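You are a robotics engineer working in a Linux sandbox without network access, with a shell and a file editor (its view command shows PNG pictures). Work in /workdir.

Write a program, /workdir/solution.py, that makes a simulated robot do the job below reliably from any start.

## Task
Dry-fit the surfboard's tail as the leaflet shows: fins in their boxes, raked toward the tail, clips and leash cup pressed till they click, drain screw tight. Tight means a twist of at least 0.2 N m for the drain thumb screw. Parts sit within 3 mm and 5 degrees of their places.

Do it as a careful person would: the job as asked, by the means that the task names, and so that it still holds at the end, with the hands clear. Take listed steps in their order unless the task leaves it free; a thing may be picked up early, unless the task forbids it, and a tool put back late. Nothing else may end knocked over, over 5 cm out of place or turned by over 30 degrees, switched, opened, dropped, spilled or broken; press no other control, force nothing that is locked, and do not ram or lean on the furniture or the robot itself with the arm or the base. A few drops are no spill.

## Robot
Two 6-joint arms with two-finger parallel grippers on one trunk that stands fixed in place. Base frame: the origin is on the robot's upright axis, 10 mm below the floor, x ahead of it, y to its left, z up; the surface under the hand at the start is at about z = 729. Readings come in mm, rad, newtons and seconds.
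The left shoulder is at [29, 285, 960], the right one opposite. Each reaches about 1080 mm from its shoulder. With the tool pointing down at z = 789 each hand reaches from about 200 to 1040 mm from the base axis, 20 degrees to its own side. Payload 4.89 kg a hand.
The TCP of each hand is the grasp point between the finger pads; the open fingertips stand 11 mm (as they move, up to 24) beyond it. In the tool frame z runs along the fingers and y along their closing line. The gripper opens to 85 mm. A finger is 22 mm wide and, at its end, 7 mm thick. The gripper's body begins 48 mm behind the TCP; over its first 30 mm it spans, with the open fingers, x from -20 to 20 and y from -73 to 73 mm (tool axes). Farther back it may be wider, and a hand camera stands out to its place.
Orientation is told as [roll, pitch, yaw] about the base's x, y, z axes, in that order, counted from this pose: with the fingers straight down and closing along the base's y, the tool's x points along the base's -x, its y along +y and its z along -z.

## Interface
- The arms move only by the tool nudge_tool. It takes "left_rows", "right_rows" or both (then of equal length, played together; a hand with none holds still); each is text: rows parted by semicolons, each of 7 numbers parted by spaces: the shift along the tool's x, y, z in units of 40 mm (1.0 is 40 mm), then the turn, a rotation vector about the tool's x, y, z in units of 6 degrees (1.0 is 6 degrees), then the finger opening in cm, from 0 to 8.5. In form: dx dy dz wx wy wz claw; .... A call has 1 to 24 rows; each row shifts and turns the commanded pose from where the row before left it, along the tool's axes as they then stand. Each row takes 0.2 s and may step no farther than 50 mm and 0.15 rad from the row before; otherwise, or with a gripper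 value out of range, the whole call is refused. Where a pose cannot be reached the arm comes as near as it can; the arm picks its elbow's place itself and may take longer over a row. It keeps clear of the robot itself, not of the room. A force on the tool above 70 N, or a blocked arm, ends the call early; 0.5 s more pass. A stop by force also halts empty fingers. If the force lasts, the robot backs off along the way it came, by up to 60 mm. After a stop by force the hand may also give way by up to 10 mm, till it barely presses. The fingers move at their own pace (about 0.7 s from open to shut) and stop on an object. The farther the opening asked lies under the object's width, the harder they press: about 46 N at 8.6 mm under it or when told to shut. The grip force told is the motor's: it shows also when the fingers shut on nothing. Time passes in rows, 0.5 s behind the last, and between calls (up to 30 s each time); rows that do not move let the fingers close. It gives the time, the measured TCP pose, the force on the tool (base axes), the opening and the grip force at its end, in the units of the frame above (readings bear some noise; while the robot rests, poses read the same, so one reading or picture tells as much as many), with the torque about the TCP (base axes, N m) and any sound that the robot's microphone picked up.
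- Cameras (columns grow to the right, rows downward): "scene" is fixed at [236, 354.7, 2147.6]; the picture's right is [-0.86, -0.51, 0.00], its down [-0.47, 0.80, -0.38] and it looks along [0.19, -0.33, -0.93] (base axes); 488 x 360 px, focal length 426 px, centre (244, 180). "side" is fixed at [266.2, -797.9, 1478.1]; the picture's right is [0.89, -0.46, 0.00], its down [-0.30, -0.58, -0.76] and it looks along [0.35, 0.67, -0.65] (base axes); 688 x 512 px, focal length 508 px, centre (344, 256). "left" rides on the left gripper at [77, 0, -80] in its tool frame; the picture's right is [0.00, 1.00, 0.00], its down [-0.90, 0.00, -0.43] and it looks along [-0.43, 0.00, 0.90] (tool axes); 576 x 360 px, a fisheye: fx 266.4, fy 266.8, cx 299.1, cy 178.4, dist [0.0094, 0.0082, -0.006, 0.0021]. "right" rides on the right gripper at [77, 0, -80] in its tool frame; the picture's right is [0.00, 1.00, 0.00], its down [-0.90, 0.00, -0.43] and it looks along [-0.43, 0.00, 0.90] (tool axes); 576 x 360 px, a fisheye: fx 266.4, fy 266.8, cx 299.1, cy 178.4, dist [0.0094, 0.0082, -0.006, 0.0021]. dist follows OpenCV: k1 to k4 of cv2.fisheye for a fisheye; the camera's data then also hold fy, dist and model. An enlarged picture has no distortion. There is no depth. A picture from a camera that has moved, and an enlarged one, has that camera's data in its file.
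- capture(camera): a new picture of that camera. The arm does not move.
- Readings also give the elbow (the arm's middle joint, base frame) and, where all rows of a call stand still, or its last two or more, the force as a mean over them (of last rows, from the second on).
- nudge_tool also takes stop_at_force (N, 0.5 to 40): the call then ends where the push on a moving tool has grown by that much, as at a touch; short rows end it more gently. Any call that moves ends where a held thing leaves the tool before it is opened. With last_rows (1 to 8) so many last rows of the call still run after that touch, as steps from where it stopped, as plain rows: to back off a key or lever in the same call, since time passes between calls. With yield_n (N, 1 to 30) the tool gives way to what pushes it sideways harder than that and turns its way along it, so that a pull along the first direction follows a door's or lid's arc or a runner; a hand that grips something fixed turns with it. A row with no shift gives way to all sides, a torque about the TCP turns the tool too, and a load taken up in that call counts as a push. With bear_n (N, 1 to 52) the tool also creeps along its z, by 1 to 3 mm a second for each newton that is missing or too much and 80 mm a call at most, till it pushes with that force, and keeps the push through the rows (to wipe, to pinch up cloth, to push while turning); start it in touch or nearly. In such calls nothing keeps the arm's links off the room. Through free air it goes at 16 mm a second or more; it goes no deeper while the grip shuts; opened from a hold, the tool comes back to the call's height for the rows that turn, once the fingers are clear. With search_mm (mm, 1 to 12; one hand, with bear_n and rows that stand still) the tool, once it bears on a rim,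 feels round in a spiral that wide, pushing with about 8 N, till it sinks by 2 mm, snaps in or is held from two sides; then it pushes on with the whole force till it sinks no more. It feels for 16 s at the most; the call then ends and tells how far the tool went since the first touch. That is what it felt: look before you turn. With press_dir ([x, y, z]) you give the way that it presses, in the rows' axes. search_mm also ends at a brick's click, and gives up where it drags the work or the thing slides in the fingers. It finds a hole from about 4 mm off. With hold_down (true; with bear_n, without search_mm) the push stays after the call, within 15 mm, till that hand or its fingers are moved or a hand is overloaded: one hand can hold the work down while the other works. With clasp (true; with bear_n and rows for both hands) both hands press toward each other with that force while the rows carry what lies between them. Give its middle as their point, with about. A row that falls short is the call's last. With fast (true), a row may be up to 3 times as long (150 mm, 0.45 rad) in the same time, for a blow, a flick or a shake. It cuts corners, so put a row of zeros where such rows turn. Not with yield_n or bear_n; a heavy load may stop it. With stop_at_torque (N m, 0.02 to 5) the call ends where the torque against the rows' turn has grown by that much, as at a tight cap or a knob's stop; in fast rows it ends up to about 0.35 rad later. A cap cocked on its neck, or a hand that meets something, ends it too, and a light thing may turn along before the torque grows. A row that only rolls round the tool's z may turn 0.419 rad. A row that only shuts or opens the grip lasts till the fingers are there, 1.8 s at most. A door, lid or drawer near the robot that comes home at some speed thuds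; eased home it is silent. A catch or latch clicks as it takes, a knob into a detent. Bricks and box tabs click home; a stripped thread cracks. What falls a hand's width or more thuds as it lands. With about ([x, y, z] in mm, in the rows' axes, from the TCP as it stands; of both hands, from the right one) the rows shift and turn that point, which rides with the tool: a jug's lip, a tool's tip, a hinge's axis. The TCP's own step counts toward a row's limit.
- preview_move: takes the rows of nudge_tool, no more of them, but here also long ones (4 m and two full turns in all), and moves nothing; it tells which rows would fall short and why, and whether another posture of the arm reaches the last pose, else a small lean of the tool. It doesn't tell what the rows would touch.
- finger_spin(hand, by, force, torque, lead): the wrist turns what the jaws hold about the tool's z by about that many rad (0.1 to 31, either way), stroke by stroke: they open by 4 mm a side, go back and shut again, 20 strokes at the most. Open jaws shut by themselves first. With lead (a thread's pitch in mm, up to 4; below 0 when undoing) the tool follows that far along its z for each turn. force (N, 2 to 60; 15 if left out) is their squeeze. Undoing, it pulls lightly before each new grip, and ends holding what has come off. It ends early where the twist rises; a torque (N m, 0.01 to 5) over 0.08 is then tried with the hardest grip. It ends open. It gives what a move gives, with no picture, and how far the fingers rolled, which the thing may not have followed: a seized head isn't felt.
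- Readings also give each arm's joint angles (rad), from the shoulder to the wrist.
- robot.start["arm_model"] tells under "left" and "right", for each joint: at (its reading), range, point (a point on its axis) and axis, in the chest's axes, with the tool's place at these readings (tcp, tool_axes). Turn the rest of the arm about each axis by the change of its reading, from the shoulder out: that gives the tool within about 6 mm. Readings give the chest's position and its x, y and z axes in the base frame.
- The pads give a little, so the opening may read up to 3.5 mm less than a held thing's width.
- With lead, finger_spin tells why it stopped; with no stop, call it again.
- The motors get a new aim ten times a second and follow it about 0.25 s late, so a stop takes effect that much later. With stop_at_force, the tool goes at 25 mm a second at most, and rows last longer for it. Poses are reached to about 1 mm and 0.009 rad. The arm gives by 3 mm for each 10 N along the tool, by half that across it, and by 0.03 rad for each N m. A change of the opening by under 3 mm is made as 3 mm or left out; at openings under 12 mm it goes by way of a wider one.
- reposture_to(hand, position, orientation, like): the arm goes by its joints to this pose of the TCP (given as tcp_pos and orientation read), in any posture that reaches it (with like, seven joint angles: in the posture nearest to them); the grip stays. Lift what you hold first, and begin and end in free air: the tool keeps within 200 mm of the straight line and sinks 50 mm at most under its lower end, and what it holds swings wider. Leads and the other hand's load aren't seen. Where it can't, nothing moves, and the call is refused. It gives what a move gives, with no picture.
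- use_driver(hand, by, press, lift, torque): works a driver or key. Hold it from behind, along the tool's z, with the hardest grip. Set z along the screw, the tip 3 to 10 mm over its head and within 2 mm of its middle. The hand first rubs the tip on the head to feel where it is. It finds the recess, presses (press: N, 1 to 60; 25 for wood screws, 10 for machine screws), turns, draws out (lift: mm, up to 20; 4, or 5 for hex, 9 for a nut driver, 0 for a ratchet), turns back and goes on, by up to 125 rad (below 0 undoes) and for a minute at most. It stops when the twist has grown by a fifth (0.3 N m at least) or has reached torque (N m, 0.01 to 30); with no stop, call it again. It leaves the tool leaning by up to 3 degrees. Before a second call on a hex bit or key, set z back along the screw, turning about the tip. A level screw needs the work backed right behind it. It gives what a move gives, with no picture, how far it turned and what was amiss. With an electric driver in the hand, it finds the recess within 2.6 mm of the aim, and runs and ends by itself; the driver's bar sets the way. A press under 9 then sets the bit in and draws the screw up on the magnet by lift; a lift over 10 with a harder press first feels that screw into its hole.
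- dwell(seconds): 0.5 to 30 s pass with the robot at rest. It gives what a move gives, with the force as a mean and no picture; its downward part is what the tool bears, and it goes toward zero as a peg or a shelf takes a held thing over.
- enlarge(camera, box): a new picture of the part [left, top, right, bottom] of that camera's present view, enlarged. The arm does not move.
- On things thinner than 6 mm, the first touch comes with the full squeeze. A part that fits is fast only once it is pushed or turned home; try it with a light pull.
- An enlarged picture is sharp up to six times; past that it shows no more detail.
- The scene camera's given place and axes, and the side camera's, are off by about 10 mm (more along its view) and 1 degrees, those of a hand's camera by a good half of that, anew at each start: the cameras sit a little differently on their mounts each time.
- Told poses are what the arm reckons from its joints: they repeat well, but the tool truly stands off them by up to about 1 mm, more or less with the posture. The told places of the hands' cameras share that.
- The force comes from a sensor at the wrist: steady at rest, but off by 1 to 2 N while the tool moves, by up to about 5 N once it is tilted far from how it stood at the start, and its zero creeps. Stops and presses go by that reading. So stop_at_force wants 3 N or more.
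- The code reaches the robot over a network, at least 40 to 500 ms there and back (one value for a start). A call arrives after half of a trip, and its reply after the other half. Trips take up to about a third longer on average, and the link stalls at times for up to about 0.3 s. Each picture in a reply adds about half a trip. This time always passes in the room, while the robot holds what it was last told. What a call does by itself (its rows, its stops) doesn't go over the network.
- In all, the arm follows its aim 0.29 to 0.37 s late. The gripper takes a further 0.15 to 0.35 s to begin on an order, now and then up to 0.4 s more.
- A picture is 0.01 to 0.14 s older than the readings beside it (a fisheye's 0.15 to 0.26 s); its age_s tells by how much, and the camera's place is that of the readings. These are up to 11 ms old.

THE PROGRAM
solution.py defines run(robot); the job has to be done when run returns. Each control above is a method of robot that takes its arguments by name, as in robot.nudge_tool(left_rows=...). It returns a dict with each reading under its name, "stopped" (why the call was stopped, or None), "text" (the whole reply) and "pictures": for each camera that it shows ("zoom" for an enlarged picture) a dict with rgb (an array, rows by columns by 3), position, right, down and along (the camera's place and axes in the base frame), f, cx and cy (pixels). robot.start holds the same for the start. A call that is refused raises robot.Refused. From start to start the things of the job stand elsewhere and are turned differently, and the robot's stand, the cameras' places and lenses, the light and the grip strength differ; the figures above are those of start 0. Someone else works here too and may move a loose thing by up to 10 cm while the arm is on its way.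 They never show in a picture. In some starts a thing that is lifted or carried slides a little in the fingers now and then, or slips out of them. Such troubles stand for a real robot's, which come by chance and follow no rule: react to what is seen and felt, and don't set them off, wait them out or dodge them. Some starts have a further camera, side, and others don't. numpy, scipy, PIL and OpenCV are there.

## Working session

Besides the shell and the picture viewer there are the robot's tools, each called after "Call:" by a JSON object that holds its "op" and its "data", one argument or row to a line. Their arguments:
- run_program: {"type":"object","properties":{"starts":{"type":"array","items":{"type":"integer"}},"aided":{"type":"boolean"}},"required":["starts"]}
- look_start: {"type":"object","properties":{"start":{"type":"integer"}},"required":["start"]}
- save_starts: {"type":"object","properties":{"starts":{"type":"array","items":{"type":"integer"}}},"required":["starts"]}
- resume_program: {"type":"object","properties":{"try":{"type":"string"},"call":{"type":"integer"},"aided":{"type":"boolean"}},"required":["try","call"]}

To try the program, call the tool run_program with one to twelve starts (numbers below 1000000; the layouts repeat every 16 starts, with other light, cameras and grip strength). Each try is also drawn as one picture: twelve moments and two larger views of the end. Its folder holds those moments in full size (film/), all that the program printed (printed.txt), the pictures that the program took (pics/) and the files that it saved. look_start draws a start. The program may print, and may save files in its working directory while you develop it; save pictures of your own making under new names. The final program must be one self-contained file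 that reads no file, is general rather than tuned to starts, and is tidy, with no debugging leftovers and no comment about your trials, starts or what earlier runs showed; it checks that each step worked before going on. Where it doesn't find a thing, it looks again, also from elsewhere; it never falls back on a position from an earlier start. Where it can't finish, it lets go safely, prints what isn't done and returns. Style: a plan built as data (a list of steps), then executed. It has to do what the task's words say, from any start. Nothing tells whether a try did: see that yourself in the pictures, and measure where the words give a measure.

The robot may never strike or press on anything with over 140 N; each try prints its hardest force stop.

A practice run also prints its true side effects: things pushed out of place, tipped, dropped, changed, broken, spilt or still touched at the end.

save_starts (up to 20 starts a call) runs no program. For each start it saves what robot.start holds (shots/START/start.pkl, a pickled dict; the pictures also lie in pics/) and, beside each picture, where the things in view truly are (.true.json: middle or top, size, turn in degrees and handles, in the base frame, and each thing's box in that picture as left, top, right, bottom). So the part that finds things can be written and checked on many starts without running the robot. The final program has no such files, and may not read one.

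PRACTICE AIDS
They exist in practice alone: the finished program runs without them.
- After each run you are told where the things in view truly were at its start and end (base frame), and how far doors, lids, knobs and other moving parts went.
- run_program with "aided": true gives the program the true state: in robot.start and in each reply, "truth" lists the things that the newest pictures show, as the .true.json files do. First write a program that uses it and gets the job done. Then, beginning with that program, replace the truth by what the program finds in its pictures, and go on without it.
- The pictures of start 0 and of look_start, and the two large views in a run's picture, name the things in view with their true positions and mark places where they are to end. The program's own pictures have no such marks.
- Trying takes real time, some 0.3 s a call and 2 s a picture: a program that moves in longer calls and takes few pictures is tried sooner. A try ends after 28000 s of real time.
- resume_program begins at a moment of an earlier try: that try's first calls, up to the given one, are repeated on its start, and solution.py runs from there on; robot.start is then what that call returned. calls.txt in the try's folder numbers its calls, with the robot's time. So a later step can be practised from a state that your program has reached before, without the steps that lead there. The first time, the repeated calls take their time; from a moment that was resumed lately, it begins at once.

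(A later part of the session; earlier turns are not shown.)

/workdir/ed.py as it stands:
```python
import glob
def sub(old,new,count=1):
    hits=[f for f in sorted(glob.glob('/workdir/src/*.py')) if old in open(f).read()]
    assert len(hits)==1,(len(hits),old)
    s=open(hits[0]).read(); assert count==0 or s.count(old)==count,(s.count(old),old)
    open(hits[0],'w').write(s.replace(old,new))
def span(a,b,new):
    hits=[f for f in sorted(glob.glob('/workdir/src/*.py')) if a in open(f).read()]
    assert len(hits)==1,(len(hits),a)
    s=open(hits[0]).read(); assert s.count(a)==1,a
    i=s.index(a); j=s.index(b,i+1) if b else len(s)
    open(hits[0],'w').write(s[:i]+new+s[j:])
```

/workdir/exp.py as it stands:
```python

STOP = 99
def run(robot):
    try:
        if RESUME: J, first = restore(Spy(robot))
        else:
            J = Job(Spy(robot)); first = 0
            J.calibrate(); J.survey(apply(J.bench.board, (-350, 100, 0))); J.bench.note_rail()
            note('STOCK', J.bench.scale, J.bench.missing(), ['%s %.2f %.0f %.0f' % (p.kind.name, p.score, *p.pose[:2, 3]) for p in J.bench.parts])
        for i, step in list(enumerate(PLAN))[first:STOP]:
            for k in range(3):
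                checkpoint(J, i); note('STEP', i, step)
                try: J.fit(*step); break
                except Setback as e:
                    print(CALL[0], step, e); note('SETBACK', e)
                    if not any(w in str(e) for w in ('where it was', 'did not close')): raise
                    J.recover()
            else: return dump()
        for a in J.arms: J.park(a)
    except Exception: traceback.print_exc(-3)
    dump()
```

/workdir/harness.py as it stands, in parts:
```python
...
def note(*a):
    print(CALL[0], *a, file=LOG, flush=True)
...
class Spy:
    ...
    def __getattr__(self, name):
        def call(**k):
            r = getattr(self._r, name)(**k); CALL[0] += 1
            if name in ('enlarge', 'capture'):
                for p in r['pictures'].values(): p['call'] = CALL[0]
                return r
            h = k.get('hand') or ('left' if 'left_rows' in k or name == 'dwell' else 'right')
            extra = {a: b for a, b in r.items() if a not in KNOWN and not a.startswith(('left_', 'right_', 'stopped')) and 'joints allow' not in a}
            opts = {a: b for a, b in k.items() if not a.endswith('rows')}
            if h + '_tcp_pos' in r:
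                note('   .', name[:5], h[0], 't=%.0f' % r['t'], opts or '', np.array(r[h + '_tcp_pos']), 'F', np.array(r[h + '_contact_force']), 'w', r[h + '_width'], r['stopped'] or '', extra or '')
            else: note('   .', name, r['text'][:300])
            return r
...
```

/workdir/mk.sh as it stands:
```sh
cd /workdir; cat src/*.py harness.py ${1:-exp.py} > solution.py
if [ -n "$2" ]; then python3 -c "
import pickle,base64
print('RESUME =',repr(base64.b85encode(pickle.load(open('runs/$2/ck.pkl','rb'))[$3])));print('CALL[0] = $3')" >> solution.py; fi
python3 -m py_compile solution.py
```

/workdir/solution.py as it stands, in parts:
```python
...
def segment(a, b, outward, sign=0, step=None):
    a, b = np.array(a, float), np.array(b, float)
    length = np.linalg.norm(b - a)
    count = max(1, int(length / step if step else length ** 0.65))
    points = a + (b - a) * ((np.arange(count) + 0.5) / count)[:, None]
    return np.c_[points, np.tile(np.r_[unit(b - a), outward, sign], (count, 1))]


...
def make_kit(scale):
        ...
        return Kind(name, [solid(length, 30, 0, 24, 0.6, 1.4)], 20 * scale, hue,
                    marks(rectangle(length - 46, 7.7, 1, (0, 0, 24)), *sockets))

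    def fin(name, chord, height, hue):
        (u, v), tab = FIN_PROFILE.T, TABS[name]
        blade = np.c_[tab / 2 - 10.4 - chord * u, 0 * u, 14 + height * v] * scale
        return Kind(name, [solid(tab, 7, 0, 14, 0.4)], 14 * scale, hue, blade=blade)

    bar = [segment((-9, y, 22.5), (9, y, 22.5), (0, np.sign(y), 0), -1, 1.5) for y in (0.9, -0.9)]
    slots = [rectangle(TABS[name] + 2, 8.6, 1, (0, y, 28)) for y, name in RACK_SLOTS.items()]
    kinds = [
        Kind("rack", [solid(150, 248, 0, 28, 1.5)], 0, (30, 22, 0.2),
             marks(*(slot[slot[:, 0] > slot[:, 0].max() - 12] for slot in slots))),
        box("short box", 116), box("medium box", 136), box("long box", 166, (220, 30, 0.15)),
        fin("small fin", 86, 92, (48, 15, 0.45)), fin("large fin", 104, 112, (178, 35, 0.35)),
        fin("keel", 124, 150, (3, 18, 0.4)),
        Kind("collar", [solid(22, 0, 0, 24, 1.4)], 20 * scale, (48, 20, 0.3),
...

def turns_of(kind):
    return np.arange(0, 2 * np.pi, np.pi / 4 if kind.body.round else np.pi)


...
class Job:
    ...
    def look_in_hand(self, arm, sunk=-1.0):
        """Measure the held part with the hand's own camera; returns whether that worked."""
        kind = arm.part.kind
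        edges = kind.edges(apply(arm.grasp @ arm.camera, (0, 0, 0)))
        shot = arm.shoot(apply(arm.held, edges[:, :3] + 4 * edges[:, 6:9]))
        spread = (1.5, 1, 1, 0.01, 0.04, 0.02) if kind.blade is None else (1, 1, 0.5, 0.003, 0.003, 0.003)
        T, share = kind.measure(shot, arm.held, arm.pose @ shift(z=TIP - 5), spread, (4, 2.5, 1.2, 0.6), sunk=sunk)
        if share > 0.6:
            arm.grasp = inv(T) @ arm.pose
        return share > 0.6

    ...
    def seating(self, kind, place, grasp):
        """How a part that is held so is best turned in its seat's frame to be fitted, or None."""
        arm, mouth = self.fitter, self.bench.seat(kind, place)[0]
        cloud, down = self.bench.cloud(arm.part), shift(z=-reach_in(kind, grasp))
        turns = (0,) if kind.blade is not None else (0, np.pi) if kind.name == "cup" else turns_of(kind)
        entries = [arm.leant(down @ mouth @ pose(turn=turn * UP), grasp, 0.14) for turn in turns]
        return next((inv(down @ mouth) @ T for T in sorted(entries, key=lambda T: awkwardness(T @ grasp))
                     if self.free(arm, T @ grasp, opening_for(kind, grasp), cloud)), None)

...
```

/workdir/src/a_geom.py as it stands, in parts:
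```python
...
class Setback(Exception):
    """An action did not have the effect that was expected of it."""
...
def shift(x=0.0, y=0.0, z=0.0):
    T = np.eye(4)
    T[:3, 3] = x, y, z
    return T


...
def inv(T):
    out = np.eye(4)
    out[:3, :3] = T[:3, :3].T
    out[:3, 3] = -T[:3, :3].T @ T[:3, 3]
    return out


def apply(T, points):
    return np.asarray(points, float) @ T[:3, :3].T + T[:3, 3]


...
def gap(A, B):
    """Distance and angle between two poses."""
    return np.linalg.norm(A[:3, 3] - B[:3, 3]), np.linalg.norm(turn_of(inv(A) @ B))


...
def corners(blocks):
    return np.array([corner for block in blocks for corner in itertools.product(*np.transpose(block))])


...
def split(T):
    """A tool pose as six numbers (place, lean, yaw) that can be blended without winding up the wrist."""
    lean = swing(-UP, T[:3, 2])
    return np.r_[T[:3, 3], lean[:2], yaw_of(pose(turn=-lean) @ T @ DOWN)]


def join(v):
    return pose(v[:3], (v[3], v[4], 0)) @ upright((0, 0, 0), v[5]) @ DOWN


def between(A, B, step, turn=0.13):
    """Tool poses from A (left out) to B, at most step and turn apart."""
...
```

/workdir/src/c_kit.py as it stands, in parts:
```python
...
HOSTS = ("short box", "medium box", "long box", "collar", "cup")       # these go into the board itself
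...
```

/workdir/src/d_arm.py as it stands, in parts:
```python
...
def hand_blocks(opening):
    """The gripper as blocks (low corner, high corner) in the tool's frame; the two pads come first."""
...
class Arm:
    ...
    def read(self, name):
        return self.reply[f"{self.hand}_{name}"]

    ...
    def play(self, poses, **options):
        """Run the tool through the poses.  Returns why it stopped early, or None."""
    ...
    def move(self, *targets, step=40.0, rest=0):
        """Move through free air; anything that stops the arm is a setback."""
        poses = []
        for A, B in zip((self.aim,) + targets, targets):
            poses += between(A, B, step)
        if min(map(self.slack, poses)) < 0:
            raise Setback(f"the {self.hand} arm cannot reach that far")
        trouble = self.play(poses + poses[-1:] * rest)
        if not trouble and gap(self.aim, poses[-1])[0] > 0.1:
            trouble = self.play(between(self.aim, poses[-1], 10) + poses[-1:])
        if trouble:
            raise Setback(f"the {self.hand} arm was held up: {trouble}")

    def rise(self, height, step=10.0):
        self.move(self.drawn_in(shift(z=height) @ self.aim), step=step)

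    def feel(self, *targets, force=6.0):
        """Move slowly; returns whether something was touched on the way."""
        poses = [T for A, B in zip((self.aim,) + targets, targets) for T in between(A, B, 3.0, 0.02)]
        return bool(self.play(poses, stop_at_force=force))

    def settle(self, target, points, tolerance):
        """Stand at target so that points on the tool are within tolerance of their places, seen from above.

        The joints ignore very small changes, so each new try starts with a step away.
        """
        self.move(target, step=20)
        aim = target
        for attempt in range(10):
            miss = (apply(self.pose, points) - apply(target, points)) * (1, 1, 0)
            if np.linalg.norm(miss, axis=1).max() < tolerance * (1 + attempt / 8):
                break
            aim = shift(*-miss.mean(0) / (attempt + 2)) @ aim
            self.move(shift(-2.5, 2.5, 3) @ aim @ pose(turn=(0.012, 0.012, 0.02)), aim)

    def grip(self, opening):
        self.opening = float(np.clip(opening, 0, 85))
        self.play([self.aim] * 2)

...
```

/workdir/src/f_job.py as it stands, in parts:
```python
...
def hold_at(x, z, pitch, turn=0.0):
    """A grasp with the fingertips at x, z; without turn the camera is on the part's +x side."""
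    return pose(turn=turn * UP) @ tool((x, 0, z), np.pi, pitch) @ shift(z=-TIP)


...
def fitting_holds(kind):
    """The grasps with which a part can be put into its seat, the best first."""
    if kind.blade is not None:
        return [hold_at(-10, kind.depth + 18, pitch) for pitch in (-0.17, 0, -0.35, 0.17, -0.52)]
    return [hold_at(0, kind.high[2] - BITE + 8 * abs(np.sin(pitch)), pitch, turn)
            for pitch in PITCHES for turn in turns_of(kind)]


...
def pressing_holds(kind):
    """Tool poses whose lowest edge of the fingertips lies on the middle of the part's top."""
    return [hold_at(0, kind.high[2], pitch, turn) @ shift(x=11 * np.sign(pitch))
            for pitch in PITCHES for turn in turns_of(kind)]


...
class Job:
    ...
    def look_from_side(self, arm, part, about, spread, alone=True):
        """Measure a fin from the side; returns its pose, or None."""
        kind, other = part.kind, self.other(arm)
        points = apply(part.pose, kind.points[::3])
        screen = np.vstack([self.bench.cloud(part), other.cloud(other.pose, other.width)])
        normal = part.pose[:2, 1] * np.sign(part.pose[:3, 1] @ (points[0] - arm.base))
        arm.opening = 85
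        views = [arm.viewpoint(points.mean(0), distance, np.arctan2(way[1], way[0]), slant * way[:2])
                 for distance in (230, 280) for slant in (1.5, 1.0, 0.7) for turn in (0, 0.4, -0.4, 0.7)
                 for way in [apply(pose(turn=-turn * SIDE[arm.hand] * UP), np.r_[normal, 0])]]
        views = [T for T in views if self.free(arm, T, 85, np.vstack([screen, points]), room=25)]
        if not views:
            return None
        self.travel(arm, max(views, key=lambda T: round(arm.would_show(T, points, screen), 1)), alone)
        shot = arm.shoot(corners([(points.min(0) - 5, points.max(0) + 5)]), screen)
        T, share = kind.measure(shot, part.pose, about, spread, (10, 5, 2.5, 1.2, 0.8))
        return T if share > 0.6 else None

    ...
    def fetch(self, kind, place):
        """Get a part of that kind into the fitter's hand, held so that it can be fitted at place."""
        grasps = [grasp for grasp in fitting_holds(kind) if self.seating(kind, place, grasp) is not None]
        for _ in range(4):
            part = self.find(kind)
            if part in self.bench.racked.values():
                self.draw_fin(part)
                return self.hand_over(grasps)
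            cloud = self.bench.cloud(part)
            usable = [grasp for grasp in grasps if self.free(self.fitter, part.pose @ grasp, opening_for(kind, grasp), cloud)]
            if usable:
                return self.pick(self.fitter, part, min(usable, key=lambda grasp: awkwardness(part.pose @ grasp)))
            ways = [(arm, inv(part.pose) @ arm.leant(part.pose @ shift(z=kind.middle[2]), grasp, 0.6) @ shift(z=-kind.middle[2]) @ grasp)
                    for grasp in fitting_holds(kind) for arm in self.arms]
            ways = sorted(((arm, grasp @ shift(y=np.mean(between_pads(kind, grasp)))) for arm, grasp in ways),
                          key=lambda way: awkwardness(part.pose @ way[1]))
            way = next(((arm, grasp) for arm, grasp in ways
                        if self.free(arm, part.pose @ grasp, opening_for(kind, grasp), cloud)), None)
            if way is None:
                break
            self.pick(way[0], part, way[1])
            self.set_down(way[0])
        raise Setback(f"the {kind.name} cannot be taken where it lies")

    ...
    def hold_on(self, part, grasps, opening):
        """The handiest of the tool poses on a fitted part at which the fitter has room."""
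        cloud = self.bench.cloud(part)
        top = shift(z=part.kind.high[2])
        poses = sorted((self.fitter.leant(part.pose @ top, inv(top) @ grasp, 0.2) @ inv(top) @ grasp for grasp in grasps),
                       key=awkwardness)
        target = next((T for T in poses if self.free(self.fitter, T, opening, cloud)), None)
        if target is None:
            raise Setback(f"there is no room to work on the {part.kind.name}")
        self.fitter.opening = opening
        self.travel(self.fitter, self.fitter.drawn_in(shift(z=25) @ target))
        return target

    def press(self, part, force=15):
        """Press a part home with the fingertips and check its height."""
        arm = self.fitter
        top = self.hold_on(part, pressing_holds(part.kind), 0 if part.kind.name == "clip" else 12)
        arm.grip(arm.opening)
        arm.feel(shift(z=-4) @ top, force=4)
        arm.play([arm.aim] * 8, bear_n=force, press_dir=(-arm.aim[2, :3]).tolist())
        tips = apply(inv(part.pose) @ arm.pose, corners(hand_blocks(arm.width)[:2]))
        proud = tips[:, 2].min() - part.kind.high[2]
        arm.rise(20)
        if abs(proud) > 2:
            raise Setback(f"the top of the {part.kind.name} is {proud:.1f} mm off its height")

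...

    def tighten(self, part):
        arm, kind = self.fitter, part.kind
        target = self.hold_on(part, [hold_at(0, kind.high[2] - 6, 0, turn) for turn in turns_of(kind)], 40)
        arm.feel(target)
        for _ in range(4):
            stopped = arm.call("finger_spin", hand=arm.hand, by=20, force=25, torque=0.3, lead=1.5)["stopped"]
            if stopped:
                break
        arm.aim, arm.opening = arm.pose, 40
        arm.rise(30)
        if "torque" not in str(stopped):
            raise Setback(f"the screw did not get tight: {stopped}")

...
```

View /workdir/v/m.png

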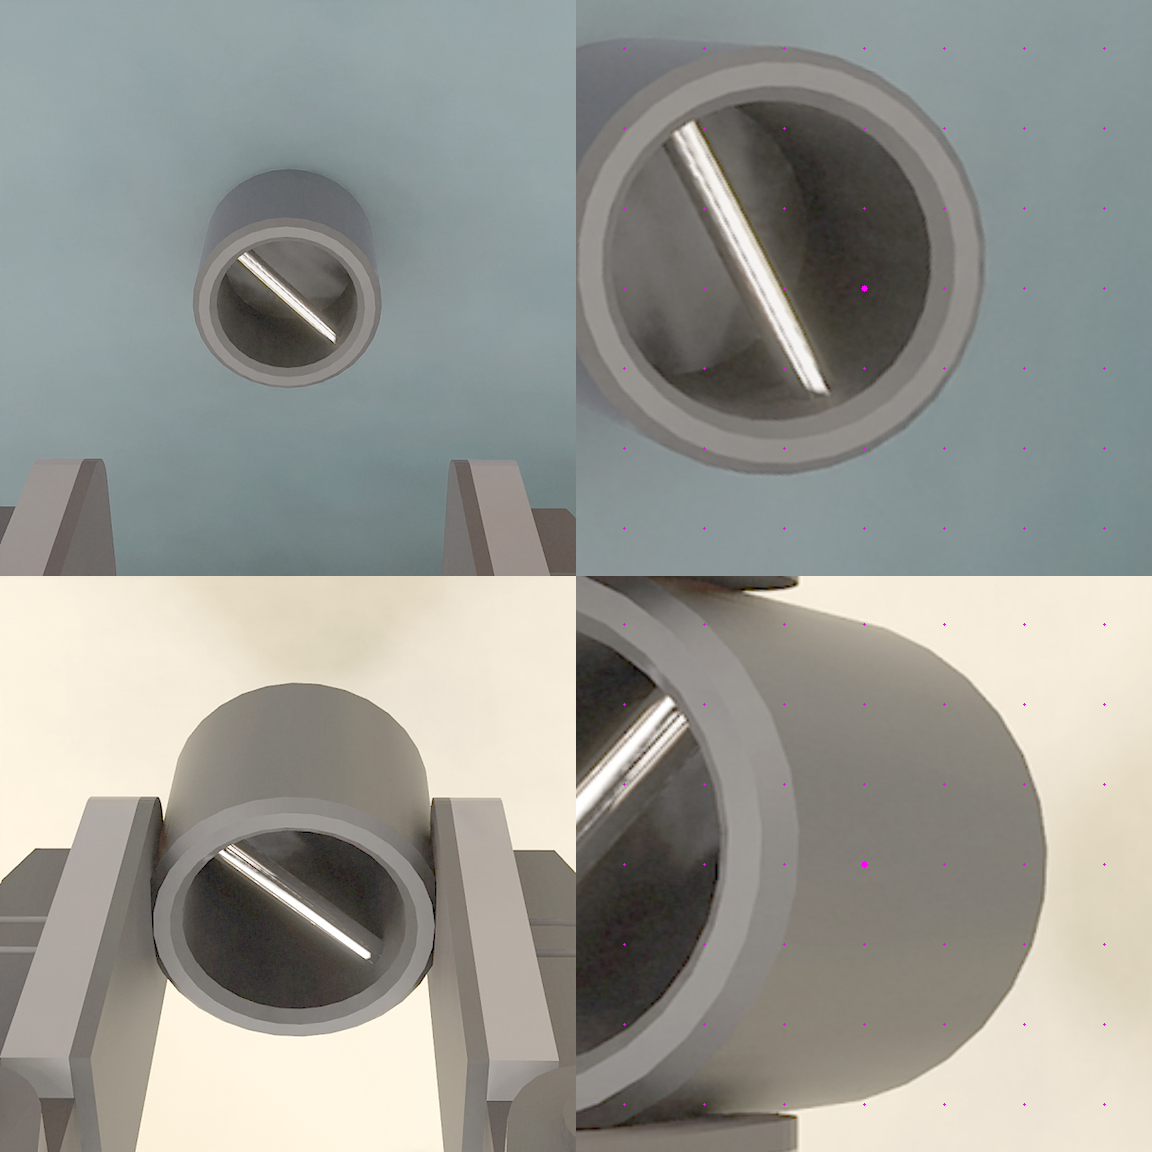

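```bash
cd /workdir && python3 - <<'E'
from ed import *
sub("segment((-9, y, 22.5), (9, y, 22.5), (0, np.sign(y), 0), -1, 1.5)","segment((-7, y, 20.5), (7, y, 20.5), (0, np.sign(y), 0), -1, 1.5)")
sub("np.pi / 4 if kind.body.round else np.pi)","np.pi / 4 if kind.name in (\"collar\", \"screw\") else np.pi)")
sub('''(0, np.pi) if kind.name == "cup" else turns_of(kind)''','turns_of(kind)')
sub('''        spread = (1.5, 1, 1, 0.01, 0.04, 0.02) if kind.blade is None else (1, 1, 0.5, 0.003, 0.003, 0.003)
''','''        spread = (1.5, 1, 1, 0.01, 0.04, 0.1) if kind.blade is None else (1, 1, 0.5, 0.003, 0.003, 0.003)
''')
E
sh mk.sh exp.py 018_start0 86; echo "CALL[0] = 245" >> solution.py
```

```text
(no output)
```

Call:
{"op": "resume_program", "data": {
  "try": "018_start0",
  "call": 245
}}

```text
start 0: the program ran to its end; ended at 545 s after 35 calls; force stops 0; side effects: none; picture: runs/019_start0/film.png
truly, at the start (base frame, mm): long fin box middle [717.0, -176.0, 742.0], turned -99.0 degrees; keel fin middle [767.0, -476.0, 829.0], turned 71.0 degrees; short fin box middle [582.0, -120.0, 742.0], turned -104.0 degrees; small side fin middle [563.0, -405.0, 799.0], turned 71.0 degrees; short fin box middle [836.0, -208.0, 742.0], turned -103.0 degrees; small side fin middle [614.0, -423.0, 799.0], turned 71.0 degrees; medium fin box middle [777.0, -218.0, 742.0], turned -95.0 degrees; large side fin middle [665.0, -442.0, 809.0], turned 71.0 degrees; medium fin box middle [652.0, -201.0, 742.0], turned -106.0 degrees; large side fin middle [716.0, -460.0, 809.0], turned 71.0 degrees; drain collar middle [534.0, -110.0, 742.0], turned -125.0 degrees; lock clip middle [412.0, -450.0, 752.0], turned -99.0 degrees; lock clip middle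 [421.0, -399.0, 752.0], turned -99.0 degrees; lock clip middle [429.0, -347.0, 752.0], turned -99.0 degrees; lock clip middle [437.0, -296.0, 752.0], turned -99.0 degrees; lock clip middle [445.0, -244.0, 752.0], turned -99.0 degrees
truly, at the end (base frame, mm): long fin box middle [728.0, 116.0, 804.0], turned -101.0 degrees; keel fin middle [767.0, -476.0, 829.0], turned 71.0 degrees; short fin box middle [613.0, 123.0, 804.0], turned -101.0 degrees; small side fin middle [563.0, -405.0, 799.0], turned 71.0 degrees; short fin box middle [837.0, 79.0, 804.0], turned -101.0 degrees; small side fin middle [614.0, -423.0, 799.0], turned 71.0 degrees; medium fin box middle [925.0, 226.0, 804.0], turned 79.0 degrees; large side fin middle [665.0, -442.0, 809.0], turned 71.0 degrees; medium fin box middle [588.0, 293.0, 804.0], turned -101.0 degrees; large side fin middle [716.0, -460.0, 809.0], turned 71.0 degrees; drain collar middle [764.0, 300.0, 804.0], turned -159.0 degrees; lock clip middle [412.0, -450.0, 752.0], turned -99.0 degrees; lock clip middle [421.0, -399.0, 752.0], turned -99.0 degrees; lock clip middle [429.0, -347.0, 752.0], turned -99.0 degrees; lock clip middle [437.0, -296.0, 752.0], turned -99.0 degrees; lock clip middle [445.0, -244.0, 752.0], turned -99.0 degrees
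280 ('cup', 'leash', 'click') the left arm was held up: stopped in row 3 (left hand): the held thing left the tool; the commanded pose is now the measured one
Traceback (most recent call last):
  File "solution.py", line 1262, in press
    arm.rise(20)
    ~~~~~~~~^^^^
  File "solution.py", line 702, in rise
    self.move(self.drawn_in(shift(z=height) @ self.aim), step=step)
    ~~~~~~~~~^^^^^^^^^^^^^^^^^^^^^^^^^^^^^^^^^^^^^^^^^^^^^^^^^^^^^^
  File "solution.py", line 699, in move
    raise Setback(f"the {self.hand} arm was held up: {trouble}")
<run_path>.Setback: the left arm was held up: stopped in row 3 (left hand): the held thing left the tool; the commanded pose is now the measured one
```

```bash
cd /workdir && python3 - <<'E'
s=open('harness.py').read()
s=s.replace("opts = {a: b for a, b in k.items() if not a.endswith('rows')}","opts = ' '.join('%s=%s' % (a[:4], b) for a, b in k.items() if not a.endswith(('rows', 'dir', 'hand')))")
s=s.replace("r['stopped'] or '', extra","(r['stopped'] or '').split('): ')[-1].split(';')[0].replace('the force on the tool changed by as much as was asked', 'TOUCH'), extra")
open('harness.py','w').write(s)
E
cat runs/019_start0/log.txt | sed 's/, .press_dir[^}]*//' | cut -c1-190
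```

```text
245 CHECKPOINT 6
245 STEP 6 ('cup', 'leash', 'click')
246    . nudge l t=489  [512.6  -9.8 826.7] F [-0.1  0.2  0.3] w 37.6  
247    . nudge l t=490  [512.7  -9.8 828.9] F [ 0.3  0.2 -0.1] w 37.6  
248   fit look_at 0.93 [-2.23 0.20 0.68 | 0 -2 -7]
249    . nudge l t=492  [510.3  -9.7 789.9] F [0.3 0.5 0.4] w 37.6  
250    . nudge l t=494 {'stop_at_force': 6.0} [509.9  -9.2 769.4] F [0.6 0.2 0.1] w 37.6  
251    . nudge l t=495  [509.9  -9.2 769.3] F [0.7 0.  0.3] w 29.3  
252    . nudge l t=497  [510.   -9.4 784.4] F [ 0.1  0.1 -0.7] w 29.3  
253    . nudge l t=500  [649.3 -30.4 876.4] F [0.3 0.6 0. ] w 28.9  
254   fit look_in_hand 0.88 [0.13 -0.20 -0.62 | 1 -4 -49]
255   fit sight_seat 1.00 [0.11 -0.07 0.42 | -0 0 -0]
256    . nudge l t=502  [696.6 -39.6 869.8] F [ 0.1  0.5 -0.6] w 28.9  
257    . nudge l t=503  [696.8 -39.6 855.2] F [-0.2  0.5  0.2] w 28.9  
258    . nudge l t=504  [696.3 -39.9 854.8] F [ 0.6  0.5 -0.5] w 28.9  
259    . nudge l t=506 {'stop_at_force': 10} [696.1 -39.8 840.4] F [ 0.1  0.4 -0.6] w 28.9  
260   fit look_in_hand 0.83 [0.69 0.31 -0.29 | 2 9 -4]
261    . nudge l t=508  [696.1 -39.9 840.6] F [ 0.2  0.1 -0.6] w 37.6  
262    . nudge l t=509  [696.3 -39.6 865.7] F [ 0.5 -0.2 -0.7] w 37.6  
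263    . nudge l t=513  [698.2 -31.6 865.7] F [ 0.7 -0.2  0.1] w 11.8  
264    . nudge l t=514  [698.2 -31.6 865.6] F [ 0.7 -0.1  0.2] w 11.8  
265    . nudge l t=517 {'stop_at_force': 4} [698.1 -31.7 841.8] F [0.4 0.3 1.5] w 11.8 stopped in row 10 (left hand): the force on the tool changed by as much as was asked; the commanded pos
266    . nudge l t=519 {'bear_n': 25} [698.2 -31.6 841.4] F [-3.4  1.3 25. ] w 12.2  
267    . nudge l t=520  [698.2 -31.7 848.4] F [ 0.4  0.4 -0.3] w 11.8  
268    . nudge l t=522  [698.1 -31.8 862. ] F [ 1.2 -0.2 -0.2] w 11.8  
269    . nudge l t=524  [698.1 -31.5 865.9] F [ 0.4 -0.1 -0.3] w 11.8  
270    . nudge l t=525  [698.1 -31.5 865.8] F [ 0.6 -0.1 -0.4] w 11.8  
271    . nudge l t=528 {'stop_at_force': 4} [697.8 -31.2 841.8] F [ 0.7 -0.4  0.7] w 11.8 stopped in row 10 (left hand): the force on the tool changed by as much as was asked; the commanded 
272    . nudge l t=530 {'bear_n': 40} [698.4 -31.5 840.9] F [-8.2  5.7 40.1] w 12.9  
273    . nudge l t=532  [698.  -31.1 841.7] F [0.  0.5 2.8] w 11.8  
274    . nudge l t=533  [697.5 -31.5 860.4] F [ 0.7 -0.4 -0.5] w 11.8  
275    . nudge l t=535  [697.6 -32.  863.9] F [ 0.6  0.3 -0.2] w 11.8  
276    . nudge l t=536  [697.6 -32.  863.8] F [ 0.6  0.2 -0.2] w 11.8  
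277    . nudge l t=539 {'stop_at_force': 4} [697.7 -32.  841.8] F [0.4 0.  0.9] w 11.8 stopped in row 10 (left hand): the force on the tool changed by as much as was asked; the commanded pos
278    . nudge l t=542 {'bear_n': 52} [698.5 -32.4 840. ] F [-8.5  5.3 49.8] w 9.5  {'heard': 'snap'}
279    . nudge l t=544  [698.2 -32.5 840.5] F [-1.2 -0.2 13.2] w 8.7  
280    . nudge l t=544  [697.8 -32.  852.3] F [ 0.3 -0.1  0. ] w 11.8 stopped in row 3 (left hand): the held thing left the tool; the commanded pose is now the measured one 
280 SETBACK the left arm was held up: stopped in row 3 (left hand): the held thing left the tool; the commanded pose is now the measured one
```

```bash
cd /workdir && python3 - <<'E'
from ed import *
span("        trouble = self.play(poses + poses[-1:] * rest)","    def rise(",'''        for _ in range(4):
            trouble = self.play(poses + poses[-1:] * rest)
            if trouble and (self.part or "left the tool" not in trouble):
                raise Setback(f"the {self.hand} arm was held up: {trouble}")
            if gap(self.aim, poses[-1])[0] < 0.1:
                return
            poses, rest = between(self.aim, poses[-1], 10), 1

''')
sub('''    def settle(self''','''    def bear(self, force):
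        """Push straight down on what the tool touches; past the robot's own limit, by going a little deeper."""
        if force <= 52:
            self.play([self.aim] * 8, bear_n=force, press_dir=(-self.aim[2, :3]).tolist())
        else:
            deeper = shift(z=-0.35 * (force - self.read("contact_force")[2])) @ self.aim
            self.play(between(self.aim, deeper, 1) + [deeper] * 3)

    def settle(self''')
span("    def press(self, part","    def tighten",'''    def press(self, part, forces=(15,)):
        """Press a part home with the fingertips and check its height."""
        arm, kind = self.fitter, part.kind
        top = self.hold_on(part, pressing_holds(kind), 2 * kind.high[1] - 10 if kind.name in HOSTS else 0)
        arm.feel(shift(z=-4) @ top, force=4)
        for force in forces:
            arm.bear(force)
            if arm.clicked:
                break
        tips = apply(inv(part.pose) @ arm.pose, corners(hand_blocks(arm.width)[:2]))
        proud = tips[:, 2].min() - kind.high[2]
        note('PROUD %.1f' % proud)  #DBG
        arm.rise(30)
        if not -3 < proud < 1.5:
            raise Setback(f"the top of the {kind.name} is {proud:.1f} mm off its height")

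    def click(self, part):
        self.press(part, (20, 36, 52, 62))
        if not self.fitter.clicked:
            raise Setback(f"the {part.kind.name} did not click")

''')
sub('''shift(z=25) @ target))
''','''shift(z=25) @ target))
        self.fitter.grip(opening)
''')
E
sh mk.sh exp.py 019_start0 245
```

```text
(no output)
```

Call:
{"op": "resume_program", "data": {
  "try": "018_start0",
  "call": 245
}}

```text
start 0: the program ran to its end; ended at 788 s after 94 calls; force stops 0; side effects: none; picture: runs/020_start0/film.png
truly, at the start (base frame, mm): long fin box middle [717.0, -176.0, 742.0], turned -99.0 degrees; keel fin middle [767.0, -476.0, 829.0], turned 71.0 degrees; short fin box middle [582.0, -120.0, 742.0], turned -104.0 degrees; small side fin middle [563.0, -405.0, 799.0], turned 71.0 degrees; short fin box middle [836.0, -208.0, 742.0], turned -103.0 degrees; small side fin middle [614.0, -423.0, 799.0], turned 71.0 degrees; medium fin box middle [777.0, -218.0, 742.0], turned -95.0 degrees; large side fin middle [665.0, -442.0, 809.0], turned 71.0 degrees; medium fin box middle [652.0, -201.0, 742.0], turned -106.0 degrees; large side fin middle [716.0, -460.0, 809.0], turned 71.0 degrees; drain collar middle [534.0, -110.0, 742.0], turned -125.0 degrees; lock clip middle [412.0, -450.0, 752.0], turned -99.0 degrees; lock clip middle [421.0, -399.0, 752.0], turned -99.0 degrees; lock clip middle [429.0, -347.0, 752.0], turned -99.0 degrees; lock clip middle [437.0, -296.0, 752.0], turned -99.0 degrees; lock clip middle [445.0, -244.0, 752.0], turned -99.0 degrees
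truly, at the end (base frame, mm): long fin box middle [728.0, 116.0, 804.0], turned -101.0 degrees; keel fin middle [723.0, 88.0, 888.0], turned 79.0 degrees; short fin box middle [613.0, 123.0, 804.0], turned -101.0 degrees; small side fin middle [563.0, -405.0, 799.0], turned 71.0 degrees; short fin box middle [837.0, 79.0, 804.0], turned -101.0 degrees; small side fin middle [614.0, -423.0, 799.0], turned 71.0 degrees; medium fin box middle [925.0, 226.0, 804.0], turned 79.0 degrees; large side fin middle [665.0, -442.0, 809.0], turned 71.0 degrees; medium fin box middle [588.0, 293.0, 804.0], turned -101.0 degrees; large side fin middle [716.0, -460.0, 809.0], turned 71.0 degrees; drain collar middle [764.0, 300.0, 804.0], turned -159.0 degrees; lock clip middle [412.0, -450.0, 752.0], turned -99.0 degrees; lock clip middle [421.0, -399.0, 752.0], turned -99.0 degrees; lock clip middle [429.0, -347.0, 752.0], turned -99.0 degrees; lock clip middle [437.0, -296.0, 752.0], turned -99.0 degrees; lock clip middle [445.0, -244.0, 752.0], turned -99.0 degrees
339 ('keel', 'middle', 'inspect') the keel does not stand right
Traceback (most recent call last):
  File "solution.py", line 1417, in run
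    try: J.fit(*step); break
         ~~~~~^^^^^^^
  File "solution.py", line 1317, in fit
    getattr(self, finish)(part)
    ~~~~~~~~~~~~~~~~~~~~~^^^^^^
  File "solution.py", line 1302, in inspect
    raise Setback(f"the {part.kind.name} does not stand right")
<run_path>.Setback: the keel does not stand right
```

```bash
cd /workdir && sed -n '20,$p' runs/020_start0/log.txt | cut -c1-130; python3 show.py 020_start0 $(grep " fit " runs/020_start0/log.txt | awk '{print $1}' | uniq | tail -6)
```

```text
263    . nudge l t=511  [696.5 -40.1 854.2] F [ 0.2  0.3 -0.7] w 29.3  
264    . nudge l t=512 stop=10 [696.7 -40.1 850. ] F [-0.2  0.4 -0.3] w 29.3 TOUCH 
265   fit look_in_hand 0.46 [0.43 -0.02 0.07 | -1 -19 66]
266    . nudge l t=514  [696.9 -39.4 854.5] F [ 0.2  0.2 -0.8] w 29.3  
267    . nudge l t=516  [649.6 -30.2 875.1] F [ 0.4  0.4 -0.7] w 29.3  
268   fit look_in_hand 0.75 [0.13 -0.10 -0.23 | -5 -2 30]
269   fit sight_seat 1.00 [0.32 -0.05 0.45 | -0 0 0]
270    . nudge l t=518  [697.6 -39.6 869.3] F [ 0.4  0.8 -0.5] w 29.3  
271    . nudge l t=519  [697.1 -39.5 855. ] F [-0.2  0.2 -0.6] w 29.3  
272    . nudge l t=520  [696.6 -40.1 855. ] F [-0.2  0.5 -0.8] w 29.3  
273    . nudge l t=522  [696.6 -39.6 855. ] F [ 0.8  0.4 -0.5] w 29.3  
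274    . nudge l t=523  [696.7 -39.7 854.8] F [ 0.3  0.2 -0.9] w 29.3  
275    . nudge l t=525 stop=10 [696.8 -39.5 840.3] F [-0.2  0.2 -0.4] w 29.3  
276   fit look_in_hand 0.80 [0.41 0.05 -0.24 | 0 7 45]
277    . nudge l t=526  [696.8 -39.5 840.4] F [-0.3 -0.1 -0.3] w 37.6  
278    . nudge l t=528  [697.1 -39.7 865.3] F [ 0.1 -0.1 -0.7] w 37.6  
279    . nudge l t=531  [698.5 -31.7 866.4] F [ 0.9 -0.2  0.2] w 18.6  
280    . nudge l t=532  [698.5 -31.8 866.3] F [0.8 0.  0.3] w 18.6  
281    . nudge l t=535 stop=4 [698.8 -31.9 841.6] F [ 0.7 -0.1  1.4] w 18.6 TOUCH 
282    . nudge l t=537 bear=20 [699.  -31.9 841.3] F [-2.2  0.1 19.7] w 19.4  
283    . nudge l t=540 bear=36 [699.1 -32.  841. ] F [-5.8  2.5 36.7] w 20.1  
284    . nudge l t=543 bear=52 [698.9 -32.2 839.9] F [-9.4  4.9 51.9] w 17.9  {'heard': 'snap'}
284 PROUD -0.6
285    . nudge l t=544  [698.2 -31.6 842.6] F [ 0.7 -0.4  0.4] w 19.4 the held thing left the tool 
286    . nudge l t=546  [698.6 -31.7 870.1] F [ 0.1  0.1 -0.2] w 19.4  
286 CHECKPOINT 7
286 STEP 7 ('screw', 'drain', 'tighten')
287    . nudge l t=552  [ 453.5 -187.2  837.2] F [ 0.8  0.3 -0.1] w 36.5  
288   fit look_at 1.00 [-0.76 0.58 0.51 | 1 0 157]
289    . nudge l t=554  [ 452.9 -186.3  798.2] F [ 0.2 -0.1  0.4] w 36.5  
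290    . nudge l t=556 stop=6.0 [ 453.5 -187.   777.6] F [ 0.6 -0.1  0.4] w 36.5  
291    . nudge l t=558  [ 453.6 -186.9  777.7] F [ 0.5 -0.2  0.7] w 27.7  
292    . nudge l t=559  [ 453.5 -186.9  792.8] F [0.2 0.2 0. ] w 27.7  
293    . nudge l t=564  [764.6 301.3 916.8] F [ 0.6  0.2 -0.5] w 27.7  
294   fit look_in_hand 1.00 [-0.02 0.17 -0.32 | -0 -23 -0]
295   fit sight_seat 1.00 [-1.02 0.65 -0.03 | 0 -0 -0]
296    . nudge l t=566  [764.  299.8 874.6] F [ 0.2  0.1 -0.2] w 27.7  
297    . nudge l t=567  [763.9 299.8 859.8] F [ 0.2  0.1 -0.2] w 27.7  
298    . nudge l t=569 stop=10 [763.8 299.8 850.4] F [ 0.6 -0.3  0.6] w 27.7 TOUCH 
299   fit look_in_hand 1.00 [0.14 -0.02 0.24 | -0 -12 -1]
300    . nudge l t=571  [763.8 299.8 850.4] F [ 0.7 -0.2  0.5] w 36.1  
301    . nudge l t=572  [764.2 300.  874.9] F [ 0.3  0.2 -0.4] w 36.1  
302    . nudge l t=574  [764.6 300.6 874. ] F [ 0.3 -0.1  0.1] w 39.9  
303    . nudge l t=576  [764.6 300.6 874. ] F [0.3 0.  0.1] w 39.9  
304    . nudge l t=578 stop=6.0 [764.2 300.5 848.7] F [ 0.4 -0.1  0.4] w 39.9  
305    . finge l t=648 by=20 forc=25 torq=0.3 lead=1.5 [763.8 300.5 845.6] F [ 0.3 -0.6  0.2] w 41.0  {'fingers rolled': 17.279, '
306    . finge l t=699 by=20 forc=25 torq=0.3 lead=1.5 [763.9 300.4 844.7] F [ 0.5 -0.4 -0.2] w 41.0 the twist at the wrist rose t
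307    . nudge l t=700  [763.7 300.3 874.6] F [ 0.6 -0.8 -0.8] w 41.0  
307 CHECKPOINT 8
307 STEP 8 ('keel', 'middle', 'inspect')
308    . nudge l t=705  [ 399.6  679.7 1120.4] F [ 0.6 -0.7 -0.8] w 41.0  
309    . nudge r t=709  [ 715.2 -416.6  998.6] F [ 0.2 -0.5 -0.5] w 85.1  
310   fit look_at 0.77 [0.58 -0.01 0.20 | 2 2 -1]
310   fit look_at 0.96 [0.20 -0.27 -0.59 | -1 3 -0]
311    . nudge r t=715  [ 750.3 -529.8  938.9] F [ 1.4 -0.9  1.5] w 36.1  
312    . nudge r t=720 stop=6.0 [ 750.5 -528.9  868.7] F [ 2.3 -1.   1.6] w 36.1  
313    . nudge r t=722  [ 750.5 -529.   868.6] F [ 2.2 -1.1  1.7] w 4.2  
314    . nudge r t=724  [ 750.1 -528.8  888.6] F [ 1.  -0.8  0.2] w 4.2  
315    . nudge r t=729  [ 664.3 -232.1  903.2] F [ 1.8 -1.6 -0.2] w 4.2  
316    . nudge l t=736  [619.7 -73.8 925.9] F [0.7 0.2 0.2] w 30.4  
317    . nudge l t=738  [ 640.  -142.5  908.6] F [ 0.3 -0.1  0.2] w 30.4  
318    . nudge l t=744 stop=6.0 [ 643.  -154.8  838.2] F [0.2 0.2 0.6] w 30.4  
319    . nudge l t=745 stop=6.0 [ 642.8 -155.   836.7] F [0.5 1.1 4.4] w 30.4  
320    . nudge l t=747  [ 643.  -155.1  836.9] F [0.  1.5 4.5] w 6.8  
321    . nudge r t=749  [ 664.6 -231.9  902.5] F [ 1.6 -2.4  1.9] w 20.1  
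322    . nudge r t=751  [ 680.8 -290.3  937.7] F [ 1.2 -1.4 -0.1] w 20.1  
323    . nudge r t=757  [ 589.7 -227.3  978.2] F [ 0.9 -0.5  1. ] w 85.1  
324    . nudge r t=758  [ 585.4 -224.2  949.4] F [0.5 0.3 1.7] w 85.1  
325   fit look_from_side 0.82 [1.01 1.11 5.97 | -10 8 1]
326    . nudge r t=764  [ 400.3 -679.5 1120.3] F [-0.4  0.7  0.2] w 85.1  
327    . nudge l t=767  [677.9 120.3 901.9] F [ 0.6 -1.3 -0.8] w 6.8  
328   fit look_in_hand 0.85 [-1.12 -1.38 0.08 | 1 -0 -1]
329   fit sight_seat 1.00 [-0.69 0.07 0.41 | -0 1 -0]
330    . nudge l t=769  [726.2 111.  895.9] F [ 0.7  0.1 -0.6] w 6.8  
331    . nudge l t=770  [726.4 110.8 881.3] F [ 0.6 -0.4 -0.4] w 6.8  
332    . nudge l t=772 stop=10 [726.3 110.8 863. ] F [-0.3  0.   4.3] w 6.8  
333    . nudge l t=775  [726.4 110.8 863.1] F [0.5 0.  0.2] w 22.8  
334    . nudge l t=776  [726.2 110.5 885.8] F [ 0.1 -0.3 -0.4] w 22.8  
335    . nudge l t=777  [725.9 110.8 887.7] F [ 0.2 -0.6 -0.1] w 22.8  
336    . nudge l t=779  [726.3 110.8 938.2] F [ 0.3 -0.3 -0.5] w 22.8  
337    . nudge l t=786  [601.3  65.5 999.3] F [-0.8  0.6  0.3] w 85.1  
338    . nudge l t=787  [601.2  65.6 999.1] F [-0.6  0.7  0. ] w 85.1  
339   fit look_from_side 0.54 [1.13 -0.04 -0.83 | 0 14 -1]
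339 SETBACK the keel does not stand right
```

View /workdir/v/m.png

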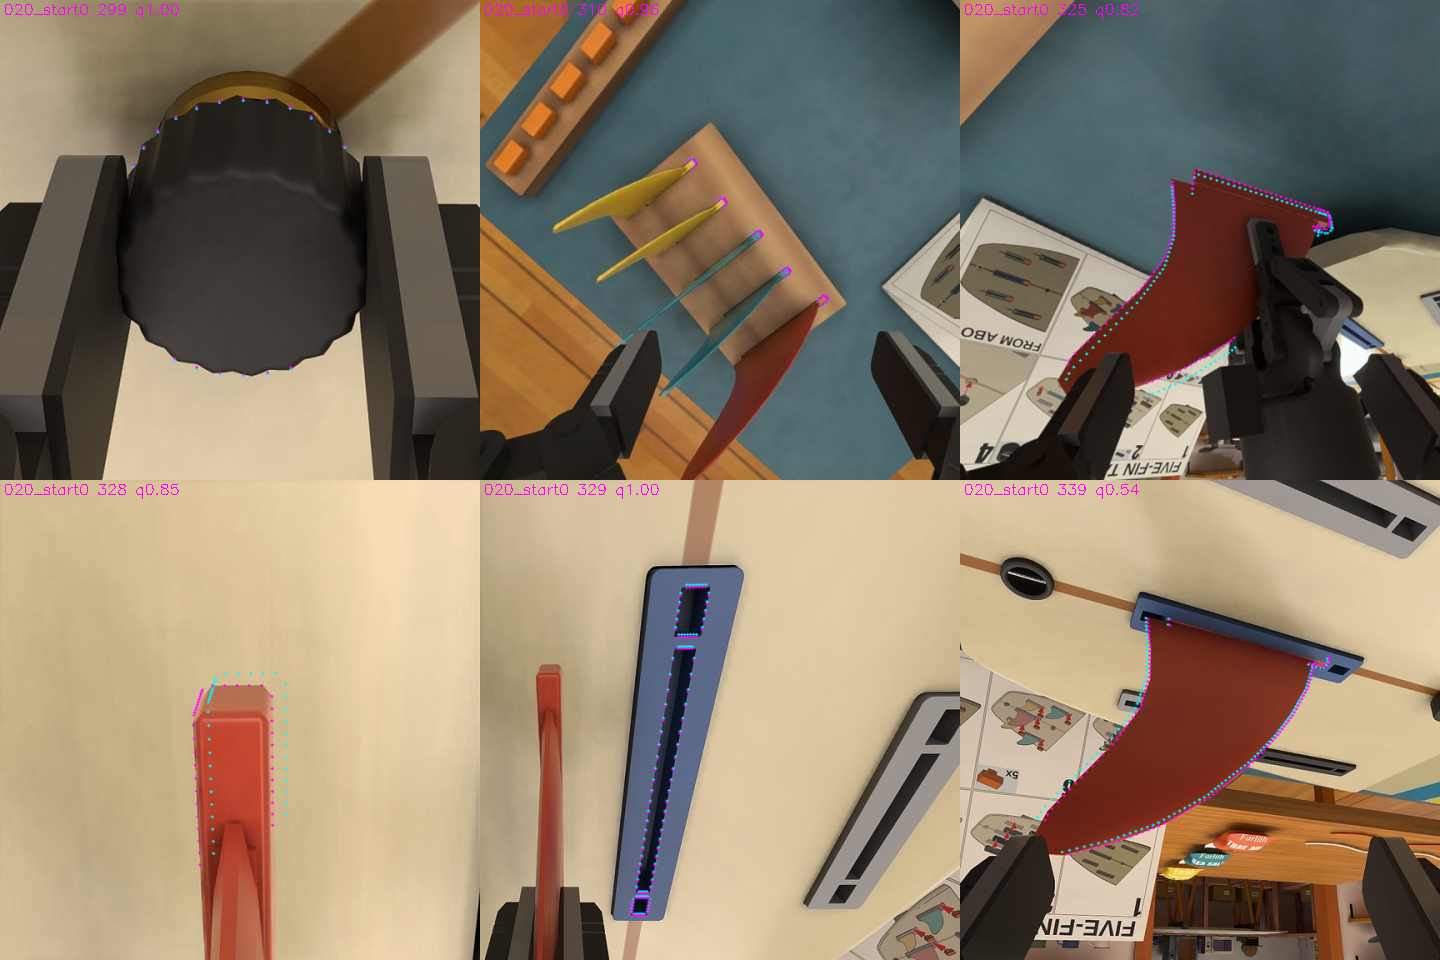

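```bash
cd /workdir && sed -n '1,20p' runs/020_start0/log.txt | cut -c1-130; python3 show.py 020_start0 $(grep " fit " runs/020_start0/log.txt | awk '{print $1}' | uniq | head -7 | sed 6d)
```

```text
245 CHECKPOINT 6
245 STEP 6 ('cup', 'leash', 'click')
246    . nudge l t=489  [512.2  -9.7 827.1] F [0.  0.4 0.3] w 37.6  
247   fit look_at 0.98 [-2.19 0.14 0.67 | -0 -2 10]
248    . nudge l t=490  [511.   -9.4 787.8] F [0.  0.2 0. ] w 37.6  
249    . nudge l t=492  [509.9  -9.8 788.9] F [ 0.   0.  -0.2] w 37.6  
250    . nudge l t=494 stop=6.0 [509.6  -9.4 769. ] F [0.5 0.  0.3] w 37.6  
251    . nudge l t=495  [509.6  -9.4 769.1] F [ 0.5 -0.1  0.4] w 29.3  
252    . nudge l t=497  [509.7  -9.3 783.7] F [ 0.3  0.2 -1.1] w 29.3  
253    . nudge l t=500  [648.1 -30.4 876. ] F [0.2 0.3 0.1] w 29.3  
254   fit look_in_hand 0.68 [0.47 -0.16 -0.81 | -1 -1 -4]
255   fit sight_seat 1.00 [0.18 -0.12 0.41 | -0 0 -0]
256    . nudge l t=502  [695.5 -39.6 869.7] F [-0.1  0.2 -0.9] w 29.3  
257    . nudge l t=503  [695.6 -39.9 854.8] F [ 0.   0.2 -0.4] w 29.3  
258    . nudge l t=504  [696.  -39.7 854.9] F [ 0.3  0.3 -0.1] w 29.3  
259    . nudge l t=506  [696.  -39.5 854.6] F [ 0.2  0.7 -0.6] w 29.3  
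260    . nudge l t=507  [696.  -39.3 854.9] F [0.1 0.3 0.1] w 29.3  
261    . nudge l t=508  [697.8 -40.2 855. ] F [-0.1  0.4 -0.6] w 29.3  
262    . nudge l t=509  [697.8 -40.1 854.7] F [ 0.7  0.  -0.5] w 29.3  
263    . nudge l t=511  [696.5 -40.1 854.2] F [ 0.2  0.3 -0.7] w 29.3  
```

View /workdir/v/m.png

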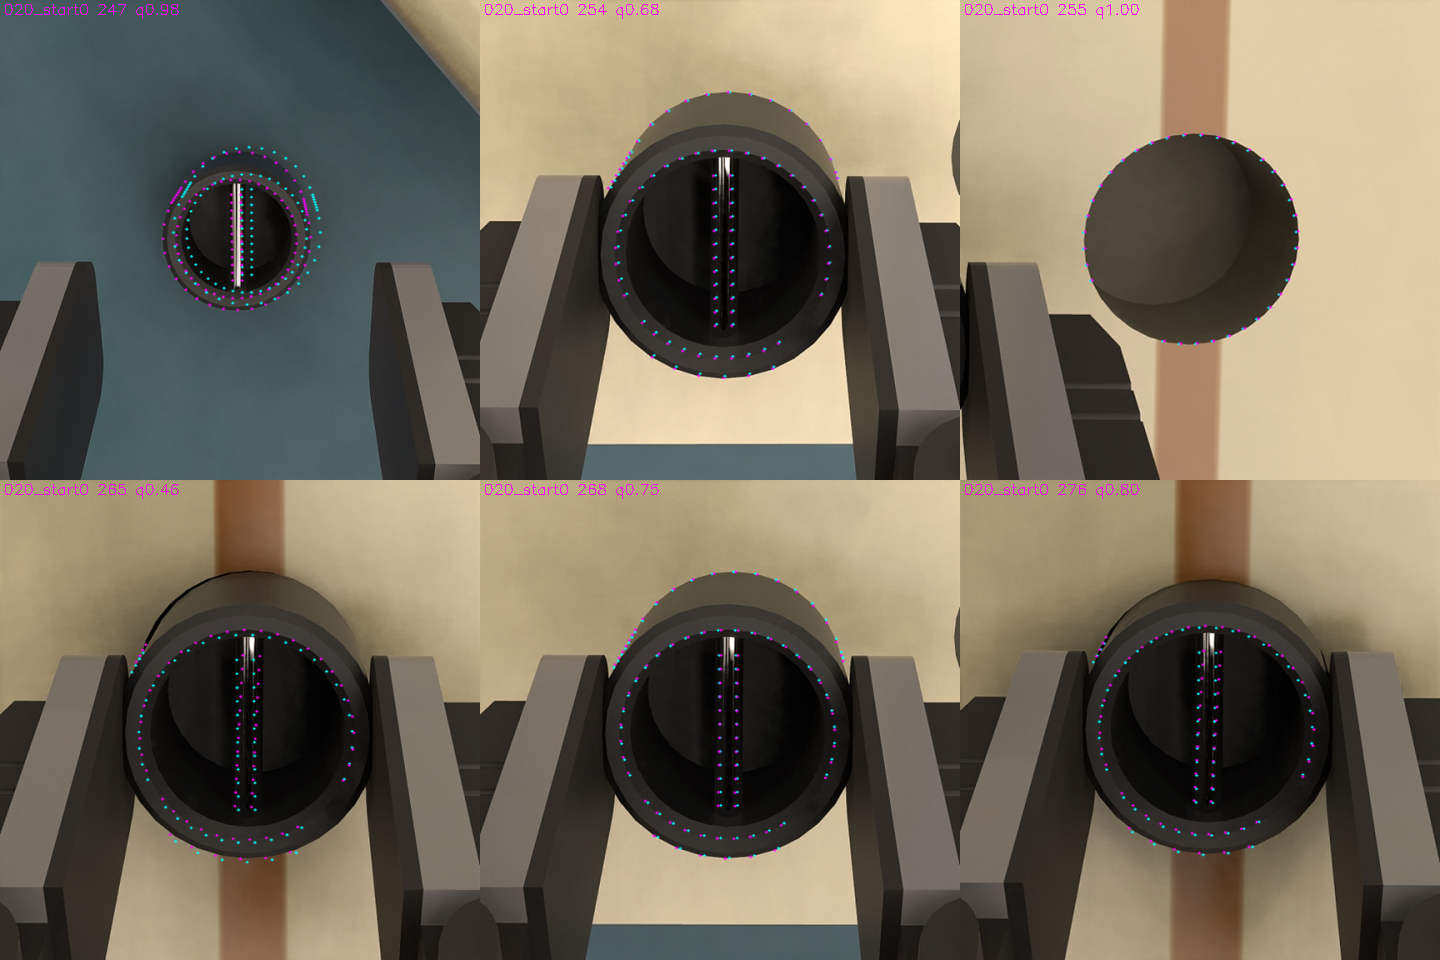

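```bash
cd /workdir && python3 - <<'E'
from ed import *
sub("(1.5, 1, 1, 0.01, 0.04, 0.1)","(1.5, 1, 1, 0.01, 0.04, 0.015)")
sub("        return [hold_at(-10, kind.depth + 18, pitch) for pitch","        x, z = 0.62 * kind.blade[0, 0] + 0.38 * kind.blade[-1, 0], kind.blade[1, 2]\n        return [hold_at(x, z, pitch) for pitch")
sub("spread, (10, 5, 2.5, 1.2, 0.8))","spread, (10, 5, 2.5, 1.2, 0.8), sunk=kind.depth if part.place else -1)")
E
sh mk.sh exp.py 020_start0 307
```

```text
(no output)
```

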